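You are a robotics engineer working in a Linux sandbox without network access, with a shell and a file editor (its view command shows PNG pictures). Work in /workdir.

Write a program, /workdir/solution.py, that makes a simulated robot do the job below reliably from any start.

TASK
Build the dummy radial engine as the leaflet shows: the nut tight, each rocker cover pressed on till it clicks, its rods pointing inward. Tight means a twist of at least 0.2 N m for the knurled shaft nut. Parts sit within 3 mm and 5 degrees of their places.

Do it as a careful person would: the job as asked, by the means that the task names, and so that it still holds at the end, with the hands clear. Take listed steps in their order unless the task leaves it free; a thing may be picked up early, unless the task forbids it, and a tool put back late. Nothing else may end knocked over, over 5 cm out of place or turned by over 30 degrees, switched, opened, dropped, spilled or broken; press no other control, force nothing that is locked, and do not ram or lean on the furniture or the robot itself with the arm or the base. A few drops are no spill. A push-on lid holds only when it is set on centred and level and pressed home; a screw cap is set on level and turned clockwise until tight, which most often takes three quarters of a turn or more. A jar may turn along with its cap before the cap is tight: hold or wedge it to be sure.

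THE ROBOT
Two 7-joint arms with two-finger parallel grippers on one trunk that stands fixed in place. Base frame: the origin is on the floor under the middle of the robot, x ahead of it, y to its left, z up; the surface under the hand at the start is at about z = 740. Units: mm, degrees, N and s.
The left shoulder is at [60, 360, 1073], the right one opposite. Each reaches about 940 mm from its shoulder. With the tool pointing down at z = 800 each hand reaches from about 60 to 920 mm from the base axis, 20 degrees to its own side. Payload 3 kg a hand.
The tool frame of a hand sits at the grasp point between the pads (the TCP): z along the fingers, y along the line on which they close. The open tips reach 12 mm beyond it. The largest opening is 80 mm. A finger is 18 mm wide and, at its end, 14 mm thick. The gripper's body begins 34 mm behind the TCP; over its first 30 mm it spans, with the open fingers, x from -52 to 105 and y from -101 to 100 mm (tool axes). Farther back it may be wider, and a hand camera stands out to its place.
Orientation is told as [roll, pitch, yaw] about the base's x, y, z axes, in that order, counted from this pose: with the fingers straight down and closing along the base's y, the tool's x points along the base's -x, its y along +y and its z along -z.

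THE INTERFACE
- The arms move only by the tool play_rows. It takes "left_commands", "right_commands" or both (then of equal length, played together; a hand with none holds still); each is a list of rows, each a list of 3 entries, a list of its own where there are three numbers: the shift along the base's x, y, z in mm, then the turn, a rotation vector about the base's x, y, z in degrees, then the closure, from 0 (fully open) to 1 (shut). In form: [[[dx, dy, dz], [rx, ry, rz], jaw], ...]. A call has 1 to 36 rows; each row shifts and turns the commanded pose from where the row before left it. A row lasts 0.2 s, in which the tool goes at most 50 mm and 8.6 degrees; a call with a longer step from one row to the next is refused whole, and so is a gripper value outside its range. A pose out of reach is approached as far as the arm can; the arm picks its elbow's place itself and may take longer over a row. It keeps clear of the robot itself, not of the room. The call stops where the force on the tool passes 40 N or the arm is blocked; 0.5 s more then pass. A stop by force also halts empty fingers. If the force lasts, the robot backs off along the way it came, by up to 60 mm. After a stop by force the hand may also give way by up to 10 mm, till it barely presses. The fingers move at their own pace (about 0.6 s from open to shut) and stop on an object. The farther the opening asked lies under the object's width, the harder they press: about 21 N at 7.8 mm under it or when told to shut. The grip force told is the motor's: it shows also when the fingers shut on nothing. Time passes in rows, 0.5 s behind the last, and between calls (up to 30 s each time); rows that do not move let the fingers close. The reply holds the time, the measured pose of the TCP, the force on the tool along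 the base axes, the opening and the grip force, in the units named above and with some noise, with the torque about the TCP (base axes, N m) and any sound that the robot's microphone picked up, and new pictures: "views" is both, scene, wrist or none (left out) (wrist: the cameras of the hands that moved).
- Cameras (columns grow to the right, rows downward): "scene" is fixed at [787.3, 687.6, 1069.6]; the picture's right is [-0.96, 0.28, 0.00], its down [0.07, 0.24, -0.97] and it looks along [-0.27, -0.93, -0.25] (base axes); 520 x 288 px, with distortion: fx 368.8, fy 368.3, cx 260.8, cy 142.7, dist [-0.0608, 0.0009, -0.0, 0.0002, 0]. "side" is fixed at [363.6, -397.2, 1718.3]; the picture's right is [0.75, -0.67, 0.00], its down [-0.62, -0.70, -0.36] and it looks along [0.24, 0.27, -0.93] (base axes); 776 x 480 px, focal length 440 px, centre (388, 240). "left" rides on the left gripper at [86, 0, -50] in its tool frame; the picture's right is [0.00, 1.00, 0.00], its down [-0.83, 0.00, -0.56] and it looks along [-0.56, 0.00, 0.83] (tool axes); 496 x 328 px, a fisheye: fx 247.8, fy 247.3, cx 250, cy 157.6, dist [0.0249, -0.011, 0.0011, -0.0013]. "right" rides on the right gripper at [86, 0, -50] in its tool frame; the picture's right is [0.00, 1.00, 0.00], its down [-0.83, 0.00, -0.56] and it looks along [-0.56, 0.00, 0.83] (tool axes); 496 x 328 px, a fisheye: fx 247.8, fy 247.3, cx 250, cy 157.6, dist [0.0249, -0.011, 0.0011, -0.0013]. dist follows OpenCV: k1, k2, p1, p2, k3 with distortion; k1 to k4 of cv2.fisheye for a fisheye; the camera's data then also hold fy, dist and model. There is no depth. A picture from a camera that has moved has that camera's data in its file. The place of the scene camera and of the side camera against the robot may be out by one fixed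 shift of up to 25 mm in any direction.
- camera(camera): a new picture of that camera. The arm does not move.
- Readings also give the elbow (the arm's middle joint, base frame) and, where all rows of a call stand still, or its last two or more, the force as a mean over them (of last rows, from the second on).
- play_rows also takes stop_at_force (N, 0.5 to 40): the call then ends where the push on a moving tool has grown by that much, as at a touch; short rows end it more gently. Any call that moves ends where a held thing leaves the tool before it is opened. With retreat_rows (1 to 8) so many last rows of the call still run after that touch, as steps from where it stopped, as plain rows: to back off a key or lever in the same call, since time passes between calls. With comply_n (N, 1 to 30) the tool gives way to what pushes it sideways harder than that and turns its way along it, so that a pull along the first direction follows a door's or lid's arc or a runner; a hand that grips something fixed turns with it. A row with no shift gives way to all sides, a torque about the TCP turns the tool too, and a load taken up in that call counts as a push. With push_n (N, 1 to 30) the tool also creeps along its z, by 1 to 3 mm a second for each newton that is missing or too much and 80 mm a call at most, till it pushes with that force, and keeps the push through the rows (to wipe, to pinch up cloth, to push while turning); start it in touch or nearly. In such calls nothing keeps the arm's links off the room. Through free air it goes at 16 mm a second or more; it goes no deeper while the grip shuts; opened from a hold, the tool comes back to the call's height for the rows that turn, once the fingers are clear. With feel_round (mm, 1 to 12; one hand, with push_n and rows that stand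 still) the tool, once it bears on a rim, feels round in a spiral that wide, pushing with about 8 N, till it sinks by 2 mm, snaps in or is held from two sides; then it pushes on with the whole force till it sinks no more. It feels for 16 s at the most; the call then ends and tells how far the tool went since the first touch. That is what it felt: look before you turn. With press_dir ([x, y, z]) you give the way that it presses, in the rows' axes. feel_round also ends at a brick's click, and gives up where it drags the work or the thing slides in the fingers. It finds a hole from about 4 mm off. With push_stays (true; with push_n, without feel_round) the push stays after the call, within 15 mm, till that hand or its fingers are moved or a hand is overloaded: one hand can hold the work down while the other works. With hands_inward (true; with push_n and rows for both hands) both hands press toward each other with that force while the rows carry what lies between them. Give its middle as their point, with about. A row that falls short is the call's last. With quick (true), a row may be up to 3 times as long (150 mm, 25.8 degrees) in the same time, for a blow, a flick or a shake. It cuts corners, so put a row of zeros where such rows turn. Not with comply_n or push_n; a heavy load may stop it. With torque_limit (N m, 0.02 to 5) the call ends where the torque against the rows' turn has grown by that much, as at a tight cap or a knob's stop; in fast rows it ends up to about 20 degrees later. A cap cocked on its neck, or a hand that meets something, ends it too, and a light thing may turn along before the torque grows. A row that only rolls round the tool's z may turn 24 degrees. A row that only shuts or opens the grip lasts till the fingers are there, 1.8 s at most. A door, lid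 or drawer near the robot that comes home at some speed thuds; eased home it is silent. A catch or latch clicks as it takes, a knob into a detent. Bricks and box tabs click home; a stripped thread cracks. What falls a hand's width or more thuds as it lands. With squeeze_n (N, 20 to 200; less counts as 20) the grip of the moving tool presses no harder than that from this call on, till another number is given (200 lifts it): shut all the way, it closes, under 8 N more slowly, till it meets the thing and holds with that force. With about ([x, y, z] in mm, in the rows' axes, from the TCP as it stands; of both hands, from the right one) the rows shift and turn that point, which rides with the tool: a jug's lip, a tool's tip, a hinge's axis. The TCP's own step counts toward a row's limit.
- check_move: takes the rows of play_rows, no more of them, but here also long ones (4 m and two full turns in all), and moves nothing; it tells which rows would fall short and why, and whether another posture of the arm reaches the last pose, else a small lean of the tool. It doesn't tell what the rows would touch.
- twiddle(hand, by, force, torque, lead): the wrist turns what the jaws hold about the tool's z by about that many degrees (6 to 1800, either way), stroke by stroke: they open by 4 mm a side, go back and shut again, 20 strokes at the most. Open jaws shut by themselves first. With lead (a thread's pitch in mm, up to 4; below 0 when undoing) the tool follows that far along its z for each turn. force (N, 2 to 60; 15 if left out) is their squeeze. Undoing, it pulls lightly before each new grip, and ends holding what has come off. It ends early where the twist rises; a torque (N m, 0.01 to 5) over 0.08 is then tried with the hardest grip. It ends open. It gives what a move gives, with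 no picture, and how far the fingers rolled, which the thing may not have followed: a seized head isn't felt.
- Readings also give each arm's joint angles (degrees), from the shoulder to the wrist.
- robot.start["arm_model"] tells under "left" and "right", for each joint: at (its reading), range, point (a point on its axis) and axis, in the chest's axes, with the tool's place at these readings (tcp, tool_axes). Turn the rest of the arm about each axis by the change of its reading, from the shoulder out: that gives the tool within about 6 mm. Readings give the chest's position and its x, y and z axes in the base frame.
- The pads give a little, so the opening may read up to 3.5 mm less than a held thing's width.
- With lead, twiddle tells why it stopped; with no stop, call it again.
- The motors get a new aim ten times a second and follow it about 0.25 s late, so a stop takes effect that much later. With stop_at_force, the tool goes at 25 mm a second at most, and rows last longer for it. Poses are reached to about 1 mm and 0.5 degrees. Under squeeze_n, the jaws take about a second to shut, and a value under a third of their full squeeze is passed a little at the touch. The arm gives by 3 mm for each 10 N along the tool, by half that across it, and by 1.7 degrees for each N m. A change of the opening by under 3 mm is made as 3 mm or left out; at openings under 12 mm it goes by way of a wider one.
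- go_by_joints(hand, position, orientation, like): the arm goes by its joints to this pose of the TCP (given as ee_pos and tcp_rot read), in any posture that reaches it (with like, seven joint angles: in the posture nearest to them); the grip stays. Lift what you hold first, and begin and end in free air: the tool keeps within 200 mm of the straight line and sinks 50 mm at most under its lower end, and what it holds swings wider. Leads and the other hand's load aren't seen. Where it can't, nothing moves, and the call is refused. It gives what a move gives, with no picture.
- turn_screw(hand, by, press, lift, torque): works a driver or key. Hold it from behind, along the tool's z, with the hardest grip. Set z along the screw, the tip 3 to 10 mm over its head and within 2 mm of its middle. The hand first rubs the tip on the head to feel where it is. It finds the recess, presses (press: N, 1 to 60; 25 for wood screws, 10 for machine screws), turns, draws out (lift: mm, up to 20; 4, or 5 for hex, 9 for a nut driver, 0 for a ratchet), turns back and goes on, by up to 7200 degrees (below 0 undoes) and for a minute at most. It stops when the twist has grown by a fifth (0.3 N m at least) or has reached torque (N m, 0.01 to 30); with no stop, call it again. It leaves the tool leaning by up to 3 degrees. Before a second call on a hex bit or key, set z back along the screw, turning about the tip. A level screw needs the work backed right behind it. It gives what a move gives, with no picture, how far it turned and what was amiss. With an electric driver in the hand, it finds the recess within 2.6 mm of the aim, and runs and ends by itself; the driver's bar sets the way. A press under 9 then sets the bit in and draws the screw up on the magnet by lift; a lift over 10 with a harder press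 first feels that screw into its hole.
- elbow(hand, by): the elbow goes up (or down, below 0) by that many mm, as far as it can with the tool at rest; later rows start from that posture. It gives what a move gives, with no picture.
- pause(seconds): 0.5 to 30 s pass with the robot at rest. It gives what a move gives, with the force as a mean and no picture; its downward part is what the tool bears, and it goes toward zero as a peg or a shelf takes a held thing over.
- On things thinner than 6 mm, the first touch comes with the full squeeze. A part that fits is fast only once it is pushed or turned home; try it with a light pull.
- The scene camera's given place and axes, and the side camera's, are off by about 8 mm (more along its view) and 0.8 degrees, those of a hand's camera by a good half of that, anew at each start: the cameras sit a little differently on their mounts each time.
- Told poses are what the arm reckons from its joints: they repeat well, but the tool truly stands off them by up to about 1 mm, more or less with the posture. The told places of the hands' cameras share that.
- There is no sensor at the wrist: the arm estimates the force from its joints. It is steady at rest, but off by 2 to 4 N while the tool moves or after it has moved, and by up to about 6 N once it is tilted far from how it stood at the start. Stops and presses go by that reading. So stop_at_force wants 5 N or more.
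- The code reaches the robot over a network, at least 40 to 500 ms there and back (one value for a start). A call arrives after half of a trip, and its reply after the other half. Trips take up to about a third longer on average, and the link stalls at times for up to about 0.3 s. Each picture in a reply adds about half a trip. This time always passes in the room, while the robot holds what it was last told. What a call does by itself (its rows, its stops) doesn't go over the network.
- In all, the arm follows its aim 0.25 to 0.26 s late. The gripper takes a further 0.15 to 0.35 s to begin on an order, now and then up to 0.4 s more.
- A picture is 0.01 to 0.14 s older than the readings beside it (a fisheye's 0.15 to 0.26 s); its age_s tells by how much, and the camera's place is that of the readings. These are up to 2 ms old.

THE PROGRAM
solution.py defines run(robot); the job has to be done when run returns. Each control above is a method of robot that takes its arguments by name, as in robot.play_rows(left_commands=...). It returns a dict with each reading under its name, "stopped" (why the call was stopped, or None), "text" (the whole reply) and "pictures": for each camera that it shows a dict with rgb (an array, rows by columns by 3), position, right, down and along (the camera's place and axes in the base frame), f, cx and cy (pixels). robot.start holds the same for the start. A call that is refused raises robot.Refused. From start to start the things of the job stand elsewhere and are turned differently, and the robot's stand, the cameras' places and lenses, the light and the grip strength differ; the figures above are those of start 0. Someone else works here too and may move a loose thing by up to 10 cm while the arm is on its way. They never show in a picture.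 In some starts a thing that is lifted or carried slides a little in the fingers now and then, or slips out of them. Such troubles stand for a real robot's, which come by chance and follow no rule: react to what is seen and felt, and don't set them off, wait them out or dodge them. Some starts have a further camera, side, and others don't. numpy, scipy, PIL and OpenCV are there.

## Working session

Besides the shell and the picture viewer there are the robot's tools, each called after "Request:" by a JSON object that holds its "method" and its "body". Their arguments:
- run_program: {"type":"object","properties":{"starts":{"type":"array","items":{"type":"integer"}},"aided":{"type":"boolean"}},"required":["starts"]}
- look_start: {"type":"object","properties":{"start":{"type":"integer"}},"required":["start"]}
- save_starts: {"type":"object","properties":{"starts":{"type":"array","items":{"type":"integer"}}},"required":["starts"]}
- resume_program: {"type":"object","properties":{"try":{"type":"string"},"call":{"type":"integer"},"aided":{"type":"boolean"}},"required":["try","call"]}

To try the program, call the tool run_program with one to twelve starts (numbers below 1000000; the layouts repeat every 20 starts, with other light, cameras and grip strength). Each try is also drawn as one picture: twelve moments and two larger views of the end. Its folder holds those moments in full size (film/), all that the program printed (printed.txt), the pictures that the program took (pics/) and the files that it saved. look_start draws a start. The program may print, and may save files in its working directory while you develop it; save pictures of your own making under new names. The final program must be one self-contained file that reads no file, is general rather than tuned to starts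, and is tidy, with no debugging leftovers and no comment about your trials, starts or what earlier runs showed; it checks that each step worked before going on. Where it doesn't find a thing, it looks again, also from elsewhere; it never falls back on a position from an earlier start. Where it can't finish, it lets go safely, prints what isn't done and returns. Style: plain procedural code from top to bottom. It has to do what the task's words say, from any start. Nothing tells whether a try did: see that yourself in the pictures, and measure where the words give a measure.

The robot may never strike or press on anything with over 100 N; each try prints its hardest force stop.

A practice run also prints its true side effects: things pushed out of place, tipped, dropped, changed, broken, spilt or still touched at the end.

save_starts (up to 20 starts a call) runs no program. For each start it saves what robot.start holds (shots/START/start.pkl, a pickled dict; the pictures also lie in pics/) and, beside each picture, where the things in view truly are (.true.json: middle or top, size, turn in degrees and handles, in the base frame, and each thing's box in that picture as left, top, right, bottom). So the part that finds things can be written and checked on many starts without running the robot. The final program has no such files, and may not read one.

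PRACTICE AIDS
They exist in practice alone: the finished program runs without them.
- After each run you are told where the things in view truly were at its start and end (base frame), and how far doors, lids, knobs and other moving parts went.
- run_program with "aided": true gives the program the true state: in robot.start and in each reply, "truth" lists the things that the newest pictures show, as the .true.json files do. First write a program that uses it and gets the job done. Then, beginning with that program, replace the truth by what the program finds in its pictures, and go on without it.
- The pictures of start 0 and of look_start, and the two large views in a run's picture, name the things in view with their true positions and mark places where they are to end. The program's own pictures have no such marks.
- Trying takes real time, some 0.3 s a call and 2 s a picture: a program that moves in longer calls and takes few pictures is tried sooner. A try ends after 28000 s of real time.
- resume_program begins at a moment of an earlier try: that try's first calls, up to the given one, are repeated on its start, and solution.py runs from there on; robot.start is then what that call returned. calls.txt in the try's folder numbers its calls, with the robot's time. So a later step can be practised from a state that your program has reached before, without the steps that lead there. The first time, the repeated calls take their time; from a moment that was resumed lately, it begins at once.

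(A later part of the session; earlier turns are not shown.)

```bash
cd /workdir; cat src/c.py; cat tplan.py
```

```text
# Choosing how to take a part

LEANS = np.array([pose(pitch=pitch) for pitch in range(-70, 87, 2)])


def open_seats(job, part):
    return [seat for seat in part.seats if not any(other is part and apart(seat, at) < 10 for other, at in job.mounted)]


def missing(job, part):
    """How many parts of this kind are neither mounted nor known to lie anywhere."""
    return len(open_seats(job, part)) - sum(item.part is part for item in job.loose)


def next_part(job):
    return next((part for part in KIT if open_seats(job, part)), None)


def set_mounted(job, mounted):
    job.mounted, job.engine = mounted, joined([(PLATE, np.eye(4))] + mounted)


def on_engine(job, item):
    return np.hypot(*(centre_of(item) - job.plate[:3, 3])[:2]) < 105


def effort(job, arm, points, tool, way, least_room=3.5):
    """How awkward it is for this arm to stand at tool with its fingers open; infinite where it can't."""
    room = clearance(job, points, tool, way.opening)
    if room < least_room or posture(job, arm, tool) is None:
        return np.inf
    failed = sum(alike(tool, grasp, 8) for grasp in job.failed_grasps)
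    return way.cost + max(12 - room, 0) + np.hypot(*(tool[:2, 3] - arm.pivots[0, :2])) / 150 + 20 * failed


def turned(part, place):
    """The poses that mean the same for this part."""
    return [place] if part.keyed else [place @ pose(yaw=yaw) for yaw in range(0, 360, 15)]


def release_pose(part, tool):
    """Over the shaft the palm stays above it, and the part slides the rest of the way by itself."""
    return tool if part.keyed else at_height(tool, max(tool[2, 3], TABLE + SHAFT_TOP + 4 - PALM))


def cheapest(options):
    """The first entry of the (cost, ...) tuples with the least finite cost, or None."""
    return min((option for option in options if option[0] < np.inf), key=lambda option: option[0], default=None)


def ways_to_seat(job, part, seat):
    """(cost, arm, hold, the part's pose on the plate) for each way to bring a part to this seat."""
    points = obstacles(job)
    ways = [cheapest((effort(job, arm, points, release_pose(part, job.plate @ at @ way.grasp), way, 1.5), arm, way, at)
                     for at in turned(part, seat)) for arm in job.arms for way in part.holds]
    return [way for way in ways if way]


def way_to_take(job, arm, item, way):
    """(cost, the item's pose as the hand takes it), or None."""
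    points = obstacles(job, item)
    return cheapest((effort(job, arm, points, place @ way.grasp, way), place) for place in turned(item.part, item.place))


def plan_mounting(job, part, items):
    """The best way to bring one of these items straight to an open seat, the most awkward seat first; or None."""
    items, takes = [item for item in items if item.part is part and tilt_of(item.place) < 8], {}
    seats = [ways_to_seat(job, part, seat) for seat in open_seats(job, part)]
    for ways in sorted(seats, key=lambda ways: -min([99] + [way[0] for way in ways])):
        plans = []
        for cost, arm, way, at in ways:
            for item in items:
                if (arm, item, way) not in takes:
                    takes[arm, item, way] = way_to_take(job, arm, item, way)
                take = takes[arm, item, way]
                if take:
                    plans.append((cost + take[0] + 2 * arm.parked,
                                  Record(arm=arm, item=item, way=way, start=take[1], seat=at)))
        if plans:
            return cheapest(plans)[1]
    return None


def ways_to_release(part, held):
    """The costs and the hand's poses over the table for the leans at which it may let go; an upright part costs least."""
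    up = LEANS[:, 2, :3].T
    hand, load = corners_of(hand_boxes(80)) @ up, (apply(held, part.cloud) @ up).min(0)
    height = np.max([0.5 - load, 1.5 - hand.min((0, 1)), 6 - hand[2:].min((0, 1))], axis=0)
    tilt = np.degrees(np.arccos(np.clip(held[:3, 2] @ up, -1, 1)))
    tools = LEANS.copy()
    tools[:, 2, 3] = TABLE + height
    return np.maximum(tilt - 20, 0) + 0.2 * tilt + 0.4 * (height + load), tools


def pinch(points):
    """Where the pads meet these points (hand's frame): the middle, the width, and how loosely (0 is best); or None."""
    outside = np.max([np.abs(points[:, 0]) - 5.5, -8.5 - points[:, 2], points[:, 2] - 3], axis=0)
    inner = points[outside < 0]
    if len(inner) < 6 or np.ptp(inner[:, 1]) < 10:
        return None
    low, high, faced = inner[:, 1].min(), inner[:, 1].max(), points[outside < 3.5, 1]
    one, other = inner[inner[:, 1] < low + 0.7, ::2], inner[inner[:, 1] > high - 0.7, ::2]
    skew = np.linalg.norm(np.max([one.min(0) - other.max(0), other.min(0) - one.max(0), [0, 0]], axis=0)) / (high - low)
    taper = (np.ptp(points[outside < 6, 1]) - high + low) / 12
    return ((faced.min() + faced.max()) / 2, np.ptp(faced), skew + taper) if skew < 0.5 and taper < 0.7 else None


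def other_holds(item):
    """The ways to take this item as it lies, with the fingers closing level, the best first."""
    part, own, ways = item.part, apply(item.place, item.part.cloud), []
    centre = apply(item.place, part.core.mean(0))
    lowest = max(apply(item.place, part.core)[:, 2].min() - 4, TABLE + 2)
    for pitch, aside, rise in lattice((-20, -10, 0, 20, 40), (-14, -6, 0, 6, 14), (0, 3.5, 7, 14)):
        lean = hold(aside, lowest + rise, 0, 0, pitch)
        for yaw in range(0, 360, 10):
            tool = pose(*centre[:2], 0, yaw) @ lean.grasp
            met = pinch(apply(inv(tool), own))
            if met:
                tool, width = tool @ pose(y=met[0]), met[1]
                cost = lean.cost + abs(aside) / 3 + rise / 2 + 30 * met[2] + width / (5 if part is COVER else 12)
                if tilt_of(item.place) > 8:
                    cost += ways_to_release(part, inv(tool) @ item.place)[0].min()
                ways += [Record(grasp=inv(item.place) @ tool, width=width, opening=min(width + spare, 80), cost=cost + extra)
                         for spare, extra in ((SPARE_OPENING, 0), (7, 3)) if width < 76]
    return sorted(ways, key=lambda way: way.cost)


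def plan_fetching(job, items):
    """The best way to take one of these items in any hold, so as to lay it down better; or None."""
    least, best = np.inf, None
    for item in items:
        points, own = obstacles(job, item), apply(item.place, item.part.cloud)
        for way in other_holds(item):
            tool = item.place @ way.grasp
            room = gap(own, tool, hand_boxes(way.opening)) if way.cost + 2 < least else 0
            for arm in job.arms if room > 1.8 else ():
                cost = effort(job, arm, points, tool, way, 2) + 6 * max(4.5 - room, 0)
                if cost < least:
                    least, best = cost, Record(arm=arm, item=item, way=way, start=item.place, seat=None)
    return best


def plan_dragging(job, items):
    """The best way to set the shut fingertips on one of these items and draw it toward the open; or None."""
    plans = []
    for item in items:
        points, centre = obstacles(job, item), apply(item.place, item.part.core.mean(0))
        plumb = centre + np.outer(np.arange(0, 60, 0.5), (0, 0, 1))
        depths = [(apply(inv(item.place), plumb) @ faces[:, :3].T + faces[:, 3]).max(1) for faces in item.part.solids]
        top, centre = plumb[np.min(depths, axis=0) < 0.5, 2].max(), centre[:2]
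        away = centre - job.plate[:2, 3]
        away = away if np.hypot(*away) < 160 else job.mat.mean(0) - centre
        shift = pose(*18 * away / np.hypot(*away))
        for pitch, roll in ((0, 0), (20, 0), (-20, 0), (0, 25), (0, -25)):
            way = Record(opening=0, cost=2 * bool(pitch or roll))
            for yaw in range(0, 360, 15):
                tool = pose(*centre, top - 5, yaw, pitch, roll) @ pose(-9 * np.sign(pitch), 14 * np.sign(roll), 12)
                if clearance(job, points, shift @ tool, 0) > 0.5:
                    plans += [(effort(job, arm, points, tool, way, 0.5),
                               Record(arm=arm, item=item, way=None, start=tool, end=shift @ tool)) for arm in job.arms]
    best = cheapest(plans)


def free_place(job, arm):
    """The hand's pose for laying its load down on the mat, best so that the part can then go to an open seat.

    A part that will topple is let go far from the table's edge, with the fingers pointing away from that.
    """
    load, points = arm.load, obstacles(job)
    onward = [option for seat in open_seats(job, load.part) for option in ways_to_seat(job, load.part, seat)]
    costs, releases = ways_to_release(load.part, load.held)
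    topples = tilt_of(releases[costs.argmin()] @ load.held) > 25
    spots = lattice(np.arange(job.mat[0, 0] + 50 + 100 * topples, job.mat[1, 0] - 49, 25),
                    np.arange(job.wall + 150 + 80 * topples, job.mat[1, 1] - 49, 25))
    room = np.array([np.linalg.norm(points[:, :2] - spot, axis=1).min() for spot in spots])
    spots = spots[np.argsort(0.1 * np.linalg.norm(spots - (480, 0), axis=1) - np.minimum(room, 110))][:25]
    for release in releases[np.argsort(costs)[::5]]:
        fallback = None
        for spot in spots:
            near = points[np.linalg.norm(points[:, :2] - spot, axis=1) < 70, :2]
            for yaw in (0, 45, -45, 90, -90, 135, -135, 180)[::-1 if topples else 1]:
                tool = pose(*spot, 0, yaw) @ release
                item = Record(part=load.part, place=tool @ load.held)
                shadow = apply(item.place, load.part.cloud[::5])[:, None, :2]
                if (np.linalg.norm(shadow - near, axis=-1).min(initial=99) > 12
                        and effort(job, arm, points, tool, load.way) < np.inf):
                    if tilt_of(item.place) > 8 or any(way_to_take(job, taker, item, way) for _, taker, way, _ in onward):
                        return tool
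                    fallback = tool if fallback is None else fallback
        if fallback is not None:
            return fallback
    raise RuntimeError(f"there is no room to lay the {load.part.name} down")
from off import *
from multiprocessing import Pool
class R: pass
def newjob(d):
    r=R(); r.start=d['start']
    return Record(arms=[make_arm(r,h) for h in HANDS],mat=d['mat'],wall=d['wall'],leaflet=d['L'],clutter=d['C'],leaflet_foot=d['L'][:,0].min(),plate=d['E'],engine=PLATE,mounted=[],
                  loose=[Record(part=KIT[k],place=p) for k,p in d['K']],failed_grasps=[],begun=False,surveys=0)
def one(s):
    job=newjob(D[s]); t=time.time()
    out=f'{s} n{len(job.loose)} '; worst=99; carry=[]
    def leg(arm,goal):
        for a in job.arms:
            if a is not arm and not a.parked: leg2(a,pose(*PARKING[a.side])); a.parked=True
        leg2(arm,goal); arm.parked=False
    def leg2(arm,goal):
        nonlocal worst
        q=posture(job,arm,goal); st=swing_ends(job,arm,goal,q)[1]; h=st[2,3] if st[2,3]>goal[2,3]+1 else 0
        if abs(st[1,3]-staging(job,goal)[1,3])>1: carry.append(9000+st[1,3]-job.wall)
        if arm.load: carry.append(h-TABLE)
        elif h>CRUISE: carry.append(-(h-TABLE))
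        a=solve(arm,goal,q); arm.aim=goal
        if a is None: print("NOSOLVE",s,arm.hand,goal[:3,3],Rotation.from_matrix(goal[:3,:3]).as_euler("xyz",True),q); a=q
        arm.angles=a
    main.look_past_load=lambda job,arm,goal:goal
    out+=str([len(list(views_around(job,a,job.plate[:3,3]))) for a in job.arms])+str(len(survey_views(job)))
    for part in KIT:
        out+=' '+part.name[:3]+':'
        for n in range(20):
            if not open_seats(job,part): break
            try: p=plan_step(job,part)
            except Mishap: out+='STUCK'; break
            leg(p.arm,p.start@p.way.grasp); job.loose.remove(p.item)
            p.arm.load=Record(part=p.item.part,way=p.way,held=inv(p.way.grasp)); p.arm.opening=p.way.width
            if p.seat is not None:
                leg(p.arm,job.plate@p.seat@p.way.grasp); p.arm.load=None
                p.arm.aim=raised(p.arm.aim,45)
                set_mounted(job,job.mounted+[(part,pose(z=80) if part is NUT else p.seat)])
                out+=p.arm.hand[0]+str(part.holds.index(p.way))
            else:
                tool=free_place(job,p.arm); p.item.place=at_height(tool@p.arm.load.held,TABLE); leg(p.arm,tool); p.arm.load=None; job.loose.append(p.item)
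                out+=f'[{p.arm.hand[0]} c{p.way.cost:.0f} t{tilt_of(p.way.grasp):.0f} {p.start[1,3]-job.wall:.0f}]'
    return out+f' t{time.time()-t:.0f} carry{np.array(carry,int).tolist()}'
D=pickle.load(open('jobs.pkl','rb'))
if __name__=='__main__':
    with Pool(2) as p:
        for o in p.imap(one,range(20)): print(o,flush=True)
```

```bash
cd /workdir; cat src/d.py
```

```text
# Looking the bench over

def look_past_load(job, arm, goal):
    travel(job, arm, goal)
    arm.jaw = 1.0 if arm.load else 0.0
    view = look(arm, goal)
    if arm.load:
        blank_out(view, apply(view.tool @ arm.load.held, arm.load.part.cloud), view.free)
    return view


def look_from_first(job, arm, goals):
    """A list with the picture from the first of these poses that the arm can take up, if there is one."""
    points = obstacles(job)
    for goal in goals:
        if clearance(job, points, goal, 80) > 15 and posture(job, arm, goal) is not None:
            return [look_past_load(job, arm, goal)]
    return []


def survey_views(job):
    """Pictures of the whole mat and its surroundings, from other places each time; the arm with a load goes last."""
    views, middle = [], job.mat[:, 1].mean()
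    shift = pose(*[(0, 0, 0), (30, 40, 0), (-30, -30, 30), (0, 60, 60)][job.surveys % 4])
    job.surveys += 1
    for arm in sorted(job.arms, key=lambda arm: arm.load is not None):
        inner, outer = (middle + 130, middle + 310) if arm.side > 0 else (middle - 90, max(middle - 250, job.wall + 160))
        for ahead, y, pitch in ((60, outer, 20), (260, outer, 8), (260, inner, 8), (60, inner, 20)):
            wish = shift @ pose(job.mat[0, 0] + ahead, y, TABLE + 260, pitch=pitch) @ pose(86, 0, -50)
            views += look_from_first(job, arm, [pose(-back) @ wish for back in range(0, 200, 20)])
    return views


def views_around(job, arm, centre):
    """Yields close pictures of this point from several sides."""
    toward = (arm.pivots[0] - centre) * [1, 1, 0]
    for yaw, height, x, y in ((0, 165, -10, 70), (0, 125, 20, -70), (90, 155, 10, 60), (90, 125, 30, -50),
                              (180, 125, 20, -60), (180, 165, -10, 60)):
        wish = pose(*centre + (0, 0, height), -arm.side * yaw) @ pose(x, y)
        yield from look_from_first(job, arm, [pose(*toward / np.linalg.norm(toward) * back) @ wish for back in range(0, 120, 20)])


def read_room(job):
    """Finds the mat and what the hands must keep clear of. Returns the pictures that it took."""
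    views = [look_past_load(job, arm, pose(430, arm.side * 250, TABLE + 280, pitch=15)) for arm in job.arms]
    job.mat = find_mat(overhead(views))
    job.wall = find_wall(overhead(views), job.mat)
    near = survey_views(job)
    top = overhead(views + near)
    job.mat = find_mat(top)
    job.wall, job.leaflet, job.clutter = find_wall(top, job.mat), find_leaflet(top, job.mat), find_clutter(top, job.mat)
    job.leaflet_foot = job.leaflet[:, 0].min(initial=1000)
    return near


def locate_engine(job, views):
    job.plate, quality = find_engine(views, job.mat, job.engine)
    if quality < 0.5:
        raise Mishap("the engine is not in sight")


def locate_parts(job, views):
    """Notes the loose parts that stand where they were known to; returns the others, which want a closer look."""
    for view in views:
        view.camera = view.told @ job.arms[HANDS.index(view.hand)].mount
    carried = [arm.load.part for arm in job.arms if arm.load]
    found = find_parts(views, [part for part in KIT for _ in open_seats(job, part)[carried.count(part):]], job.plate)
    job.loose = [item for item in found if not job.begun or any(
        other.part is item.part and any(alike(place, other.place, 8) for place in turned(item.part, item.place))
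        for other in job.loose)]
    for item in found:
        job.clutter = job.clutter[np.linalg.norm(job.clutter[:, :2] - centre_of(item)[:2], axis=1) > 60]
    return [item for item in found if item not in job.loose]


def fit_mount(views, plate):
    """How the camera truly sits, from views of the bare plate; with the plate's pose and the misfit in pixels."""
    matches = []
    for view in views:
        points, normal, weight, _ = seen_edges(view, PLATE, view.plate)
        uv = project(view, apply(view.plate, points))
        offset, strength = edge_offsets(view, uv, normal, 1.5)
        matches.append((view, points, normal, (uv * normal).sum(1) + offset, np.sqrt(weight * strength / 4)))

    def misfit(x):
        errors = [x / [10, 10, 10, 1, 1, 1, 50, 50, 50]]
        for view, points, normal, measured, trust in matches:
            view.camera = view.told @ nudge(x[:6])
            uv = project(view, apply(plate @ pose(x[6], x[7], 0, x[8]), points))
            errors.append(trust * ((uv * normal).sum(1) - measured))
        return np.concatenate(errors)

    result = least_squares(misfit, np.zeros(9), loss="soft_l1", f_scale=0.3)
    x = result.x
    return nudge(x[:6]), plate @ pose(x[6], x[7], 0, x[8]), np.abs(result.fun[9:]).sum() / sum(m[4].sum() for m in matches)


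def calibrate(job, arm):
    """Measures the hand camera's place by looking at the bare plate from several sides."""
    views = []
    for view in views_around(job, arm, job.plate[:3, 3]):
        view.plate, quality = fit(view, PLATE, job.plate, (20, 20, 8, 0, 0, 3), (5, 5, 5, 1, 1, 2))
        if quality < 0.55:
            raise Mishap("the plate is not where it was")
        views.append(view)
    if len(views) < 4:
        raise RuntimeError(f"the {arm.hand} arm cannot look at the plate from all sides")
    mount, plate, misfit = fit_mount(views, job.plate)
    if misfit > 0.8:
        raise Mishap("the views of the plate do not agree")
    arm.mount, job.plate, arm.calibrated = mount, plate, True


def see_engine(job, view):
    """The engine's pose as this view shows it."""
    plate, quality = fit(view, job.engine, job.plate, (7, 7, 0, 0, 0, 12), (3, 3, 1, 0.15, 0.15, 4))
    if quality < 0.5:
        raise Mishap("the engine is not where it was")
    job.plate = pose(*plate[:2, 3], TABLE, yaw_of(plate))
    return plate


def see_seat(job, view, part, seat):
    """Where this seat is; a cover's seat goes by the head of its cylinder."""
    place = at_height(see_engine(job, view) @ seat, TABLE + seat[2, 3])
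    if part is COVER:
        head = pose(z=COVER.seats[0][2, 3] - DECK)
        cylinder, quality = fit(view, CYLINDER, place @ inv(head), (1.5, 1.5, 0, 0, 0, 1.5), (1, 1, 0, 0, 0, 1))
        place = cylinder @ head if quality > CYLINDER.sure else place
    return pose(*place[:3, 3], yaw_of(place))


def is_home(part, seat, place):
    """Whether a part at this place sits on this seat; a cover may still want pressing and the nut may be run down."""
    error = between(np.eye(4), inv(seat) @ place)
    return (np.hypot(*error[:2]) < 3 and -9 < error[2] < (5.5 if part is COVER else 3)
            and tilt_of(place) < 6 and abs(error[5]) * part.keyed < 6)


def see_seated(view, part, seat):
    """The part's pose if this view shows it home on this seat, else None."""
    home, quality = fit(view, part, seat, (1.5, 1.5, 0, 0, 0, 1.5), (1, 1, 0.5, 0.3, 0.3, 1))
    span = (4, 4, 4, 0, 8, 6) if part.keyed else (2, 2, 8, 0, 0, 0)
    astray, better = fit(view, part, raised(seat, span[2]), span, (3, 3, 4, 4, 4, 4))
    if better > quality + 0.08:
        home, quality = astray, better
    return home if quality > part.sure + 0.05 * (part is CYLINDER) and is_home(part, seat, home) else None


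def close_views(job, spot):
    """Pictures of this spot from several sides, by the arm that is nearer, or by both if that gives too few."""
    views = []
    for arm in sorted(job.arms, key=lambda arm: np.linalg.norm(spot - arm.pivots[0]) + 100 * arm.parked):
        if len(views) < 4:
            views += views_around(job, arm, spot - (0, 0, 8))
    return views


def clearest(views, spot, count):
    around = spot + box(-20, 20, -20, 20, 0, 0)
    return sorted(views, key=lambda view: np.linalg.norm(view.camera[:3, 3] - spot)
                  / (sample(view.free, project(view, around)).mean() + 0.01))[:count]


def inspect_seats(job, part):
    """Strikes those parts of this kind off the mounted ones that are no longer home. Returns its pictures."""
    views, kept = close_views(job, job.plate[:3, 3] + (0, 0, 40)), []
    for view in views:
        view.plate = fit(view, job.engine, job.plate, (7, 7, 0, 0, 0, 6), (3, 3, 1, 0.15, 0.15, 4))[0]
    for other, seat in job.mounted:
        near = clearest(views, apply(job.plate @ seat, other.middle), 3)
        if other is not part or sum(see_seated(view, part, view.plate @ seat) is not None for view in near) >= 2:
            kept.append((other, seat))
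    set_mounted(job, kept)
    return views


def known_pieces(job, part):
    """Sets of points whose hulls cover the known things that may show this part's colour."""
    things = [(HUB, job.plate)] + [(other, job.plate @ seat) for other, seat in job.mounted]
    things += [(item.part, item.place) for item in job.loose]
    fixtures = np.vstack([job.leaflet, job.clutter])[::7, None] + box(-8, 8, -30, 30, -48, 8)
    return list(np.maximum(fixtures, (0, -np.inf, TABLE))) + [
        apply(place, other.point[other.owner == piece]) for other, place in things
        if part.colour in (other.colour, "grey") for piece in np.unique(other.owner)]


def seek(job, part, spot):
    """Looks closely for a part that lies any way up near this spot and notes it. Tells whether it is there."""
    views, known = close_views(job, spot), known_pieces(job, part)
    if len(views) < 2:
        return False
    spot = next(likely_spots(views, part, known, [(*spot[:2] - 45, TABLE + 2), (*spot[:2] + 45, spot[2] + 35)], 3), spot)
    place, quality = find_fallen(clearest(views, spot, 4), part, known, spot)
    if quality < part.sure + 0.1:
        spot = apply(place, part.core.mean(0))
        place, quality = max((place, quality), find_fallen(clearest(views, spot, 4), part, known, spot), key=lambda t: t[1])
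    item = Record(part=part, place=place)
    taken = [centre_of(other) for other in job.loose if other.part is part or part is NUT] + [
        apply(job.plate @ seat, other.middle) for other, seat in job.mounted if other is part]
    if quality < part.sure or any(np.linalg.norm(centre_of(item) - centre) < 8 for centre in taken):
        return False
    seats = [seat for seat in open_seats(job, part) if is_home(part, job.plate @ seat, place)]
    if seats:
        set_mounted(job, job.mounted + [(part, seats[0])])
        job.unpressed = job.unpressed or part is COVER
    else:
        if tilt_of(place) < 5 and abs(place[2, 3] - TABLE) < 2.5:
            item.place = pose(*place[:2, 3], TABLE, yaw_of(place))
        job.loose.append(item)
    return True


def hunt(job, part, views, leads):
    """Seeks the missing parts of this kind at these spots, and then wherever the pictures show their colour."""
    bench = [(job.mat[0, 0] - 30, job.wall, TABLE + 2), (*job.mat[1] + (170, 230), TABLE + 95)]
    tried = []
    while missing(job, part) and len(tried) < len(leads) + 4:
        spots = chain(leads, likely_spots(views, part, known_pieces(job, part), bench, 5))
        spot = next((spot for spot in spots if all(np.linalg.norm(spot - other) > 25 for other in tried)), None)
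        if spot is None:
            return
        tried.append(spot)
        seek(job, part, spot)
```

```bash
cd /workdir; cat src/e.py src/f.py
```

```text
# Handling the parts

def pick(job, plan):
    """Closes the fingers on the part. Returns False, with its new place noted, where it no longer lies as planned."""
    arm, item, way, part = plan.arm, plan.item, plan.way, plan.item.part
    standing, goal = tilt_of(plan.start) < 0.1, plan.start @ way.grasp
    travel(job, arm, goal)
    arm.jaw = 1 - way.opening / 80
    job.failed_grasps.append(goal)
    place, quality = fit_lying(look(arm, raised(goal, 75)), part, plan.start,
                               (10, 10, 0, 0, 0, 180) if standing else (3, 3, 0, 0, 0, 4))
    if quality < part.sure - 0.2 * (not standing):
        raise Mishap(f"a {part.name} is not where it was")
    item.place, goal = place, place @ way.grasp
    if abs(between(plan.start, place)[5]) > 8 or clearance(job, obstacles(job, item), goal, way.opening) < 1:
        return False
    job.begun = True
    job.loose.remove(item)
    if not (move(arm, raised(goal, 45)) and move(arm, goal, pace=4, stop_at_force=10)):
        raise Mishap(f"the hand met something on its way to a {part.name}")
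    set_opening(arm, 0)
    if not (8 if part is COVER or plan.seat is None else way.width - 4.5) < arm.opening < way.width + 4:
        set_opening(arm, way.opening)
        raise Mishap(f"the fingers did not close well on a {part.name}")
    job.failed_grasps.pop()
    arm.load = Record(part=part, way=way, held=inv(way.grasp), opening=arm.opening)
    return True


def let_go(arm):
    opening, arm.load = arm.load.way.opening, None
    set_opening(arm, opening)


def lay_down(job, arm):
    """Puts the load on a free place of the mat, as nearly upright as its hold allows."""
    part, held, goal = arm.load.part, arm.load.held, free_place(job, arm)
    travel(job, arm, goal)
    move(arm, at_height(goal, arm.aim[2, 3]), raised(goal, min(20, arm.aim[2, 3] - goal[2, 3])))
    move(arm, goal, pace=4, stop_at_force=8)
    let_go(arm)
    place = goal @ held
    if tilt_of(place) < 8:
        job.loose.append(Record(part=part, place=pose(*place[:2, 3], TABLE, yaw_of(place))))
    elif not seek(job, part, np.r_[apply(place, part.middle)[:2], TABLE + 12]):
        raise Mishap(f"a {part.name} is not where it was tipped")


def see_load(arm, view):
    """Measures how the part lies in the fingers, and leaves it out of later fits in the view."""
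    load = arm.load
    start = view.tool @ load.held
    axes = [1, 0, 2, 4, 3, 5] if abs(load.held[0, 0]) < 0.7 else range(6)
    place, quality = fit(view, load.part, start, np.take((2.5, 1.5, 1, 0, 0, 0), axes), np.take((1, 1, 0.5, 0.3, 0.5, 0.5), axes))
    slid, better = fit(view, load.part, start, np.take((5, 2, 8, 0, 18, 0), axes), np.take((1.5, 1, 4, 1, 6, 1), axes))
    if better > quality + 0.08 or (apart(start, place) > 2.5 and better > quality - 0.03):
        place, quality = slid, better
    load.held = inv(view.tool) @ place
    if quality < load.part.sure - 0.1:
        raise Mishap(f"the {load.part.name} does not lie well in the fingers")
    blank_out(view, apply(place, load.part.cloud), view.free)


def enter(arm, part, goal):
    """Lowers the part onto its pegs, stud, boss or shaft, circling a little if it rests on them."""
    deep, turns = raised(goal, part.entry - 7), np.radians(np.arange(0, 361, 30))
    move(arm, at_height(goal, arm.aim[2, 3]), raised(goal, min(part.entry + 28, arm.aim[2, 3] - goal[2, 3])), pace=25)
    move(arm, deep, pace=3, stop_at_force=20)
    if arm.tool[2, 3] - goal[2, 3] > part.entry + 12:
        raise Mishap(f"something is in the way of the {part.name}")
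    for radius in (1.2, 2.2, None):
        if arm.tool[2, 3] - goal[2, 3] < (2.2 if part.keyed else part.entry - 2):
            return True
        if radius and arm.tool[2, 3] - goal[2, 3] < part.entry + 2.5:
            move(arm, *[pose(radius * np.cos(a), radius * np.sin(a)) @ deep @ pose(yaw=radius * np.sin(2 * a) * part.keyed)
                        for a in turns], deep)
    return False


def insert(job, arm, seat):
    """Brings the load to its seat and lets go of it there. Returns the seat's pose, or None if it won't go on."""
    load, part, clicks = arm.load, arm.load.part, arm.clicks
    travel(job, arm, job.plate @ seat @ inv(load.held))
    hover = raised(job.plate @ seat @ inv(load.held), part.entry + 18)
    hover = at_height(hover, max(hover[2, 3], arm.aim[2, 3]))
    for _ in range(3):
        view = look(arm, hover)
        see_load(arm, view)
        place = see_seat(job, view, part, seat)
        goal = place @ inv(load.held)
        rest = release_pose(part, raised(goal, -1))
        if tilt_of(load.held @ load.way.grasp) > 12 or clearance(job, obstacles(job), release_pose(part, goal), load.way.opening) < 0.5:
            break
        if enter(arm, part, goal):
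            if part is COVER and arm.clicks == clicks:
                move(arm, raised(goal, -22 / STIFFNESS), pace=3)
                move(arm, raised(goal, -1))
            elif rest[2, 3] < arm.aim[2, 3] - 1:
                move(arm, rest, stop_at_force=10)
            let_go(arm)
            return place
        hover = raised(goal, part.entry + 25)
    return None


def press_cover(arm, place):
    """Presses the cover with the shut fingertips till it clicks, and tells whether it did."""
    clicks = arm.clicks
    top = pose(*place[:2, 3], TABLE + COVER.seats[0][2, 3] + 24, yaw_of(place) + 90 * round(between(place, arm.aim)[5] / 90))
    arm.jaw = 1.0
    move(arm, at_height(top, arm.aim[2, 3]), settle=3)
    move(arm, raised(top, 10))
    for force in (22, 34):
        if arm.clicks == clicks:
            move(arm, raised(top, -force / STIFFNESS), pace=3)
    move(arm, raised(top, 30))
    return arm.clicks > clicks


def drag(job, plan):
    """Draws a part that the fingers can't get round a little way toward the open."""
    arm, item = plan.arm, plan.item
    travel(job, arm, plan.start)
    arm.jaw = 1.0
    job.failed_grasps.append(plan.start)
    job.loose.remove(item)
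    if move(arm, at_height(plan.start, arm.aim[2, 3]), settle=2) and move(arm, raised(plan.start, 25)):
        move(arm, plan.start, pace=3, stop_at_force=6)
        level = max(arm.tool[2, 3] - 3.5, plan.start[2, 3] - 1)
        move(arm, at_height(plan.start, level), at_height(plan.end, level), pace=3)
    if not seek(job, item.part, centre_of(item) + between(plan.start, plan.end)[:3]):
        raise Mishap(f"a {item.part.name} is not where it was drawn to")


def plan_step(job, part):
    """The next thing to move: what has fallen over or on the engine, else a part of this kind, else what is in its way."""
    items = ([item for item in job.loose if on_engine(job, item) or tilt_of(item.place) > 8]
             or [item for item in job.loose if item.part is part])
    neighbours = [other for other in job.loose if other not in items
                  and any(np.linalg.norm(centre_of(other) - centre_of(item)) < 70 for item in items)]
    plan = (plan_mounting(job, part, items) or plan_fetching(job, items) or plan_fetching(job, neighbours)
            or plan_dragging(job, items))
    if not plan:
        raise Mishap(f"no {part.name} can be taken")
    return plan


def mount_one(job, part):
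    """Takes one step toward one more part of this kind on the engine."""
    plan = plan_step(job, part)
    if plan.way is None:
        drag(job, plan)
        return
    if not pick(job, plan):
        return
    arm, clicks = plan.arm, plan.arm.clicks
    seat = None if plan.seat is None else insert(job, arm, plan.seat)
    if seat is None:
        lay_down(job, arm)
        return
    seen = see_seated(look(arm, raised(arm.tool, 45)), part, seat)
    if seen is not None:
        set_mounted(job, job.mounted + [(part, plan.seat)])
        if part is COVER and arm.clicks == clicks and not press_cover(arm, seen):
            job.unpressed = True
    elif not seek(job, part, apply(seat, part.core.mean(0))):
        raise Mishap(f"the {part.name} is not on its seat")


def press_all_covers(job):
    """Goes over every cover once more, since one of them may not have clicked."""
    for seat in COVER.seats:
        ways = ways_to_seat(job, COVER, seat)
        if not ways:
            raise RuntimeError("a rocker cover is out of reach")
        _, arm, way, _ = cheapest(ways)
        view = look_past_load(job, arm, raised(job.plate @ seat @ way.grasp, 60))
        press_cover(arm, see_seat(job, view, COVER, seat))
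    job.unpressed = False


def tighten_nut(job):
    """Runs the nut down and turns on till the fingers skid over its knurl, which shows in their opening."""
    grip, options = TABLE + SHAFT_TOP + 0.5, []
    for arm in job.arms:
        for yaw in range(-180, 180, 10):
            angles = posture(job, arm, pose(*job.plate[:2, 3], grip, yaw))
            if angles is not None:
                options.append((abs(angles[6] - arm.limits[:, 6].mean()) - 5 * arm.strength, arm, yaw))
    if not options:
        raise RuntimeError("the nut is out of reach")
    _, arm, yaw = cheapest(options)
    view = look_past_load(job, arm, pose(*job.plate[:2, 3], grip + 45, yaw))
    middle = pose(*see_seat(job, view, NUT, NUT.seats[0])[:2, 3], grip, yaw)
    if not (move(arm, raised(middle, 25)) and move(arm, middle, stop_at_force=10)):
        raise Mishap("the hand met something on its way to the nut")
    skids = 0
    for _ in range(18):
        arm.jaw = 0.45
        play(arm, still(arm, 1) + rows_through(arm, [middle, middle @ pose(yaw=110)], 35, 23))
        arm.jaw = 1.0
        play(arm, still(arm, 2) + rows_through(arm, [middle, middle @ pose(yaw=-85)], 35, 23))
        openings = [arm.opening]
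        for turn in (-92.5, -100, -107.5):
            move(arm, middle @ pose(yaw=turn))
            openings.append(arm.opening)
        if min(openings) < 22:
            raise Mishap("the nut is not between the fingers")
        skids = skids + 1 if np.ptp(openings) > 0.35 else 0
        if skids == 3:
            break
    set_opening(arm, 80)
    view, down = look(arm, raised(arm.aim, 45)), pose(z=NUT_DOWN)
    set_mounted(job, [(part, down if part is NUT else seat) for part, seat in job.mounted])
    if skids < 3 or see_seated(view, NUT, see_seat(job, view, NUT, down)) is None:
        raise Mishap("the nut has not run down tight")
    job.tight = True
# The job

def look_over(job):
    """Finds the engine and the loose parts anew, and measures the cameras' places if that is still to do."""
    views = read_room(job) if job.mat is None else survey_views(job)
    locate_engine(job, views)
    for arm in job.arms:
        if not arm.calibrated:
            calibrate(job, arm)
    doubtful = locate_parts(job, views)
    for arm in job.arms:
        if arm.load:
            lay_down(job, arm)
    if job.begun and any(missing(job, part) for part in KIT):
        views += inspect_seats(job, next_part(job))
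    for part in KIT:
        hunt(job, part, views, [centre_of(item) for item in doubtful if item.part is part])


def build(job):
    for part in KIT:
        for _ in range(3 * len(part.seats) + 5):
            if open_seats(job, part):
                mount_one(job, part)
        if open_seats(job, part):
            raise Mishap(f"a {part.name} would not go on")
        if part is NUT and not job.tight:
            tighten_nut(job)
    if job.unpressed:
        press_all_covers(job)


def work(job):
    """Builds on, with a fresh look after each mishap, till the job is done or several in a row bring no progress."""
    farthest = setbacks = 0
    while setbacks < MOST_SETBACKS:
        try:
            look_over(job)
            build(job)
            return
        except Mishap as mishap:
            print("Looking again:", mishap)
            setbacks = 1 if len(job.mounted) > farthest else setbacks + 1
            farthest = max(farthest, len(job.mounted))
    raise RuntimeError("too much went wrong")


def withdraw(job):
    """Puts down what a hand still holds and takes both hands clear."""
    for arm in sorted(job.arms, key=lambda arm: arm.parked):
        try:
            if arm.load:
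                lay_down(job, arm)
        except (Mishap, RuntimeError) as trouble:
            print("While putting a part down:", trouble)
        try:
            park(job, arm)
        except (Mishap, RuntimeError) as trouble:
            print("While taking a hand clear:", trouble)


def run(robot):
    job = Record(arms=[make_arm(robot, hand) for hand in HANDS], mat=None, plate=None, wall=-1000.0, leaflet_foot=1000.0,
                 leaflet=np.zeros((0, 3)), clutter=np.zeros((0, 3)), loose=[], failed_grasps=[], surveys=0, begun=False,
                 tight=False, unpressed=False)
    set_mounted(job, [])
    try:
        work(job)
    except (RuntimeError, robot.Refused) as trouble:
        print("Stopping:", trouble)
    withdraw(job)
    undone = [f"{len(open_seats(job, part))} x {part.name} not mounted" for part in KIT if open_seats(job, part)]
    undone += ["the nut is not tight"] * (not job.tight) + ["a rocker cover may not have clicked"] * job.unpressed
    print("Not done: " + "; ".join(undone) if undone else "The engine is built.")
```

```bash
cd /workdir; sed -n 1,290p src/a.py
```

```text
"""Builds the dummy radial engine with the two hand cameras.

Poses are 4x4 matrices in the base frame (mm, degrees). A hand's pose is the identity where its fingers point
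straight down and close along y; its camera then lies toward -x. A part's origin is on its underside.
"""
from itertools import chain

import cv2
import numpy as np
from scipy.ndimage import gaussian_filter
from scipy.optimize import least_squares
from scipy.spatial import ConvexHull
from scipy.spatial.transform import Rotation

HANDS = ("left", "right")
TABLE = 740.0
CRUISE = TABLE + 175
DECK = 20.0
SHAFT_TOP = 94.0
NUT_DOWN = 80.0
PALM = 34.0
SLOT = 360 / 7
SPARE_OPENING = 14.0
STIFFNESS = 2.1
MOST_SETBACKS = 7
PARKING = {1: (300, 540, TABLE + 400), -1: (300, -350, TABLE + 400)}


class Record:
    """A plain bundle of named values."""

    def __init__(self, **values):
        self.__dict__.update(values)


class Mishap(Exception):
    """A step did not go as planned; the bench has to be looked over again."""


# Geometry

def pose(x=0.0, y=0.0, z=0.0, yaw=0.0, pitch=0.0, roll=0.0):
    m = np.eye(4)
    m[:3, :3] = Rotation.from_euler("xyz", [roll, pitch, yaw], degrees=True).as_matrix()
    m[:3, 3] = x, y, z
    return m


def nudge(step):
    """The pose made of a shift and a rotation vector."""
    m = np.eye(4)
    m[:3, :3] = cv2.Rodrigues(np.radians(np.asarray(step[3:], float)))[0]
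    m[:3, 3] = step[:3]
    return m


def inv(m):
    return np.linalg.inv(m)


def apply(m, points):
    return np.asarray(points, float) @ m[:3, :3].T + m[:3, 3]


def between(a, b):
    """The shift and the rotation vector, in base axes, that lead from pose a to pose b."""
    return np.r_[b[:3, 3] - a[:3, 3], Rotation.from_matrix(b[:3, :3] @ a[:3, :3].T).as_rotvec(degrees=True)]


def apart(a, b):
    return np.linalg.norm(a[:3, 3] - b[:3, 3])


def alike(a, b, tolerance):
    return np.abs(between(a, b)).max() < tolerance


def yaw_of(m):
    return np.degrees(np.arctan2(m[1, 0], m[0, 0]))


def tilt_of(m):
    return np.degrees(np.arccos(np.clip(m[2, 2], -1, 1)))


def raised(m, height):
    return pose(z=height) @ m


def at_height(m, z):
    return raised(m, z - m[2, 3])


def lattice(*axes):
    return np.stack(np.meshgrid(*axes, indexing="ij"), -1).reshape(-1, len(axes))


def box(x0, x1, y0, y1, z0, z1):
    return np.array([[x, y, z] for x in (x0, x1) for y in (y0, y1) for z in (z0, z1)], float)


def lathe(profile, x=0.0, y=0.0):
    n = int(np.clip(2 * max(r for r, _ in profile), 12, 64))
    a = np.arange(n) * 2 * np.pi / n
    grow = 2 / (1 + np.cos(np.pi / n))
    return np.vstack([np.c_[x + grow * r * np.cos(a), y + grow * r * np.sin(a), np.full(n, z)] for r, z in profile])


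def arch(x0, x1, half, z0, z1, z2):
    a = np.radians([0, 30, 60, 90])
    side = [(half, z0)] + list(zip(half * np.cos(a), z1 + (z2 - z1) * np.sin(a)))
    return np.array([[x, s * y, z] for x in (x0, x1) for s in (-1, 1) for y, z in side])


def rounded(points, radius):
    ball = [pose(yaw=a, pitch=b)[:3, 0] for a in range(0, 360, 30) for b in range(-90, 91, 30)]
    return (np.asarray(points, float)[:, None] + radius * np.array(ball)).reshape(-1, 3)


def model(pieces, **facts):
    """Edge samples and faces of a body made of convex pieces, each given as (corner points, weight of its edges)."""
    rows, solids = [], []
    for index, (points, weight) in enumerate(pieces):
        points = np.unique(np.round(points, 6), axis=0)
        hull = ConvexHull(points)
        faces = hull.equations
        solids.append(np.unique(np.round(faces, 4), axis=0))
        for i, (corners, neighbours) in enumerate(zip(hull.simplices, hull.neighbors)):
            for k, j in enumerate(neighbours):
                if j > i and faces[i, :3] @ faces[j, :3] < 0.9999:
                    a, b = points[np.delete(corners, k)]
                    length = np.linalg.norm(b - a)
                    count = int(length / 2.5) + 1
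                    for s in (np.arange(count) + 0.5) / count:
                        rows.append([*(a + s * (b - a)), *(b - a) / length, *faces[i, :3], *faces[j, :3],
                                     weight * length / count, index])
    rows = np.array(rows)
    cloud = rows[np.unique(np.round(rows[:, :3] / 3), axis=0, return_index=True)[1], :3]
    return Record(point=rows[:, :3], tangent=rows[:, 3:6], left=rows[:, 6:9], right=rows[:, 9:12], weight=rows[:, 12],
                  owner=rows[:, 13].astype(int), solids=solids, cloud=cloud, **facts)


def joined(members, keyed=True):
    """One model of several (model, pose) pairs that hide each other."""
    first = np.cumsum([0] + [len(part.solids) for part, _ in members])
    whole = {name: np.vstack([getattr(part, name) @ at[:3, :3].T for part, at in members])
             for name in ("tangent", "left", "right")}
    whole.update({name: np.vstack([apply(at, getattr(part, name)) for part, at in members]) for name in ("point", "cloud")})
    return Record(weight=np.concatenate([part.weight for part, _ in members]),
                  owner=np.concatenate([part.owner + k for (part, _), k in zip(members, first)]),
                  solids=[faces @ inv(at) for part, at in members for faces in part.solids], keyed=keyed, **whole)


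def circle(z, radius=4.15, x=0.0):
    return lathe([(radius, z), (radius, z + 0.05)], x)


def hold(x, low, width, yaw=0.0, pitch=0.0, cost=0.0):
    """A way to take a part: the pads over its point x, the fingertips at the height low, width between them."""
    lean = np.radians(abs(pitch))
    grasp = pose(x, 0, low + 6 * np.cos(lean) + 9 * np.sin(lean), yaw) @ pose(pitch=pitch) @ pose(z=6)
    return Record(grasp=grasp, width=width, opening=width + SPARE_OPENING, cost=cost + abs(pitch) / 5)


def keyed_holds(x, low, width):
    return [hold(x, low + rise, width, yaw, pitch, cost=rise + (yaw == 0))
            for yaw, pitch, rise in ((180, 0, 0), (180, 0, 3), (180, 12, 0), (0, 15, 0), (0, 15, 3), (0, 32, -2))]


# The kit. core: points inside a part's coloured body; middle: where its colour or bore shows from above; seats: its
# places on the plate; entry: how far above its seat it meets its pegs, stud, boss or shaft; holds: the ways to carry
# it to its seat; keyed: whether its turn about the upright matters; sure: the least quality of a fit that counts.

SPOKES = [pose(yaw=k * SLOT) for k in range(7)]
RIM = model([(circle(DECK, 100), 0.5)], keyed=False)
HUB = model(
    [(lathe([(29, DECK), (29, 28)]), 0.5), (lathe([(4, 28), (4, SHAFT_TOP)]), 0.5)]
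    + [(apply(spoke, lathe([(2, DECK), (2, DECK + 6)], r)), 3) for spoke in SPOKES for r in (52, 80)], colour="grey")
PLATE = joined([(RIM, np.eye(4)), (HUB, np.eye(4))])
CYLINDER = model(
    [(arch(-49.2, 8.7, 10.9, 0, 8.8, 19), 1), (box(-57, -49.2, -8.7, 8.7, 0.5, 7.7), 2),
     (np.vstack([box(-7.2, 6.8, -8.9, 8.9, 18.7, 23.6), box(-6.7, 6.3, -8.4, 8.4, 18.7, 24.1)]), 2),
     (np.vstack([box(-3, 3, -3, 3, 24.1, 29.1), box(-2, 2, -2, 2, 24.1, 30.1)]), 1.5),
     (circle(-0.1, 2.3, -35), 2), (circle(-0.1, 2.3, -7), 2)]
    + [(arch(3.8 * i - 49.2, 3.8 * i - 47.3, 14, 0.6, 11.3, 22.2), 1 if i == 0 else 0.05) for i in range(10)]
    + [(arch(3.8 * i - 49.2, 3.8 * i - 47.3, 15.9, 0.6, 12.9, 23.7), 1 if i == 14 else 0.05) for i in range(10, 15)],
    name="cylinder", colour="grey", core=np.vstack([box(-45, 5, -8, 8, 3, 16), box(-28, -12, -9, 9, 3, 16)]),
    middle=(-21, 0, 14), seats=[spoke @ pose(87, 0, DECK) for spoke in SPOKES], entry=6,
    holds=keyed_holds(-21, 4, 28), keyed=True, sure=0.45)
CRANKCASE = model(
    [(lathe([(37, 0), (37, 9), (33, 14)]), 1), (lathe([(20, 14), (20, 27), (19, 28)]), 1),
     (circle(28), 6), (circle(-0.1), 6)],
    name="crankcase front", colour="grey", core=np.vstack([lathe([(33, 4)])[::6], lathe([(16, 22)])[::6]]),
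    middle=(0, 0, 28), seats=[pose(z=28)], entry=66, holds=[hold(0, 16.5, 40)], keyed=False, sure=0.55)
RING = model(
    [(lathe([(29.5, 0), (29.5, 8), (28.6, 9)]), 1), (circle(9, 20.45), 2)],
    name="ignition ring", colour="yellow", core=lathe([(25, 3), (25, 6)])[::7],
    middle=(0, 0, 6), seats=[pose(z=42)], entry=14, holds=[hold(0, 2, 59)], keyed=False, sure=0.55)
HOUSING = model(
    [(lathe([(22, 0), (22, 4), (21, 10), (18.5, 16.5), (15.8, 21), (13.1, 24)]), 1),
     (circle(24), 4), (circle(-0.1), 4)],
    name="gear housing", colour="blue", core=lathe([(18, 3), (11, 20)])[::5],
    middle=(0, 0, 12), seats=[pose(z=56)], entry=38, holds=[hold(0, 2, 44)], keyed=False, sure=0.6)
NUT = model(
    [(lathe([(13.3, 0), (13.3, 13.1), (12.5, 14)]), 1), (circle(14), 3), (circle(-0.1), 3)],
    name="shaft nut", colour="grey", core=lathe([(10, 2), (10, 12)])[::3],
    middle=(0, 0, 14), seats=[pose(z=87)], entry=7, holds=[hold(0, 2.5, 26.5)], keyed=False, sure=0.65)
COVER = model(
    [(rounded(box(-6, 6, -13, 13, 2, 10), 2), 1), (box(-3.2, 3.2, -3.2, 3.2, -0.1, -0.05), 2)]
    + [(lathe([(1.55, 12), (1.55, 12.7)], 0, y), 3) for y in (-8, 8)]
    + [(rounded([[-8, 9.3 * side, 2.5], [-43.5, 5.2 * side, 2.5]], 1.35), 0.4) for side in (-1, 1)],
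    name="rocker cover", colour="red", core=box(-5, 5, -12, 12, 3, 9),
    middle=(0, 0, 7), seats=[spoke @ pose(87, 0, DECK + 24.3) for spoke in SPOKES], entry=4,
    holds=keyed_holds(0, 2, 30) + [hold(0, 5.5, 16, yaw, cost=6) for yaw in (90, 270)], keyed=True, sure=0.6)
KIT = (CYLINDER, CRANKCASE, RING, HOUSING, NUT, COVER)


def hand_boxes(opening):
    """The gripper as boxes (x0, x1, y0, y1, z0, z1) in the hand's frame."""
    half = opening / 2
    return np.array([(-9, 9, half, half + 14, -12, 10), (-9, 9, -half - 14, -half, -12, 10),
                     (-10, 10, half, half + 30, 10, PALM), (-10, 10, -half - 30, -half, 10, PALM),
                     (-32, 32, -104, 104, PALM, 100), (25, 52, -20, 20, PALM, 100), (-105, -32, -15, 15, PALM, 70),
                     (-50, 50, -50, 50, 100, 260)])


# Pictures and model fitting

def project(view, points):
    c = (np.asarray(points, float) - view.camera[:3, 3]) @ view.camera[:3, :3]
    r = np.maximum(np.hypot(c[..., 0], c[..., 1]), 1e-9)
    angle = np.arctan2(r, c[..., 2])
    scale = angle * np.polyval(view.lens, np.minimum(angle * angle, 3.0)) / r
    return view.centre + view.focal * c[..., :2] * scale[..., None]


def on_level(view, uv, z):
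    """Where the rays of these pixels meet the height z."""
    xy = (np.asarray(uv, float) - view.centre) / view.focal
    angle = bent = np.maximum(np.linalg.norm(xy, axis=-1, keepdims=True), 1e-9)
    for _ in range(5):
        angle = bent / np.polyval(view.lens, angle * angle)
    ray = np.concatenate([xy * np.sin(angle) / bent, np.cos(angle)], -1) @ view.camera[:3, :3].T
    return view.camera[:3, 3] + ray * (z - view.camera[2, 3]) / np.minimum(ray[..., 2:], -1e-3)


def sample(image, uv):
    flat = np.asarray(uv, np.float32).reshape(-1, 2)
    padded = np.zeros((len(flat) // 1024 * 1024 + 1024, 2), np.float32)
    padded[:len(flat)] = flat
    out = cv2.remap(image, padded.reshape(-1, 1024, 2), None, cv2.INTER_LINEAR)
    return out.reshape(len(padded), -1)[:len(flat)].reshape(uv.shape[:-1] + image.shape[2:])


def vivid(colours):
    return 2 * colours - colours.mean(-1, keepdims=True)


def disc(size):
    return cv2.getStructuringElement(cv2.MORPH_ELLIPSE, (size, size))


def blank_out(view, points, mask):
    """Clears the hull of these points in a mask of the view; what is cleared in view.free is left out of all fits."""
    hull = cv2.convexHull(np.round(project(view, points)).astype(np.int32))
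    cv2.fillConvexPoly(mask, hull, 0)
    cv2.polylines(mask, [hull], True, 0, 3)


def make_view(picture, hand, tool, opening, mount):
    told = np.eye(4)
    told[:3] = np.array([picture["right"], picture["down"], picture["along"], picture["position"]]).T
    soft = cv2.GaussianBlur(picture["rgb"].astype(np.float32), (0, 0), 0.7) + 25
    tone = vivid(np.log(soft))
    gx, gy = cv2.Sobel(tone, cv2.CV_32F, 1, 0, scale=1 / 8), cv2.Sobel(tone, cv2.CV_32F, 0, 1, scale=1 / 8)
    xx, xy, yy = (gx * gx).sum(2), (gx * gy).sum(2), (gy * gy).sum(2)
    view = Record(
        hand=hand, tool=tool, told=told, camera=told @ mount, lens=[*picture["dist"][::-1], 1.0],
        centre=np.array([picture["cx"], picture["cy"]]), focal=np.array([picture["f"], picture["fy"]]), soft=soft,
        grain=np.dstack([xx - yy, 2 * xy]) / (xx + yy + 0.08 ** 2)[..., None], free=np.zeros(xx.shape, np.float32))
    cv2.circle(view.free, np.round(view.centre).astype(int), int(1.1 * picture["f"]), 1, -1)
    cv2.rectangle(view.free, (0, 0), (xx.shape[1] - 1, xx.shape[0] - 1), 0, 5)
    half = opening / 2
    for side in (-1, 1):
        tip = box(-9, 9, half + 1, half + 14, -12, 6)
        link = np.vstack([box(-9, 9, half + 4, half + 16, 4, 6), box(-9, 9, half + 10, half + 32, 28, PALM)])
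        for piece in (tip, link, box(-26, 0, 0, 50, PALM, 60), box(-26, 0, 50, 104, PALM, 60)):
            blank_out(view, apply(tool, piece * [1, side, 1]), view.free)
    return view
```

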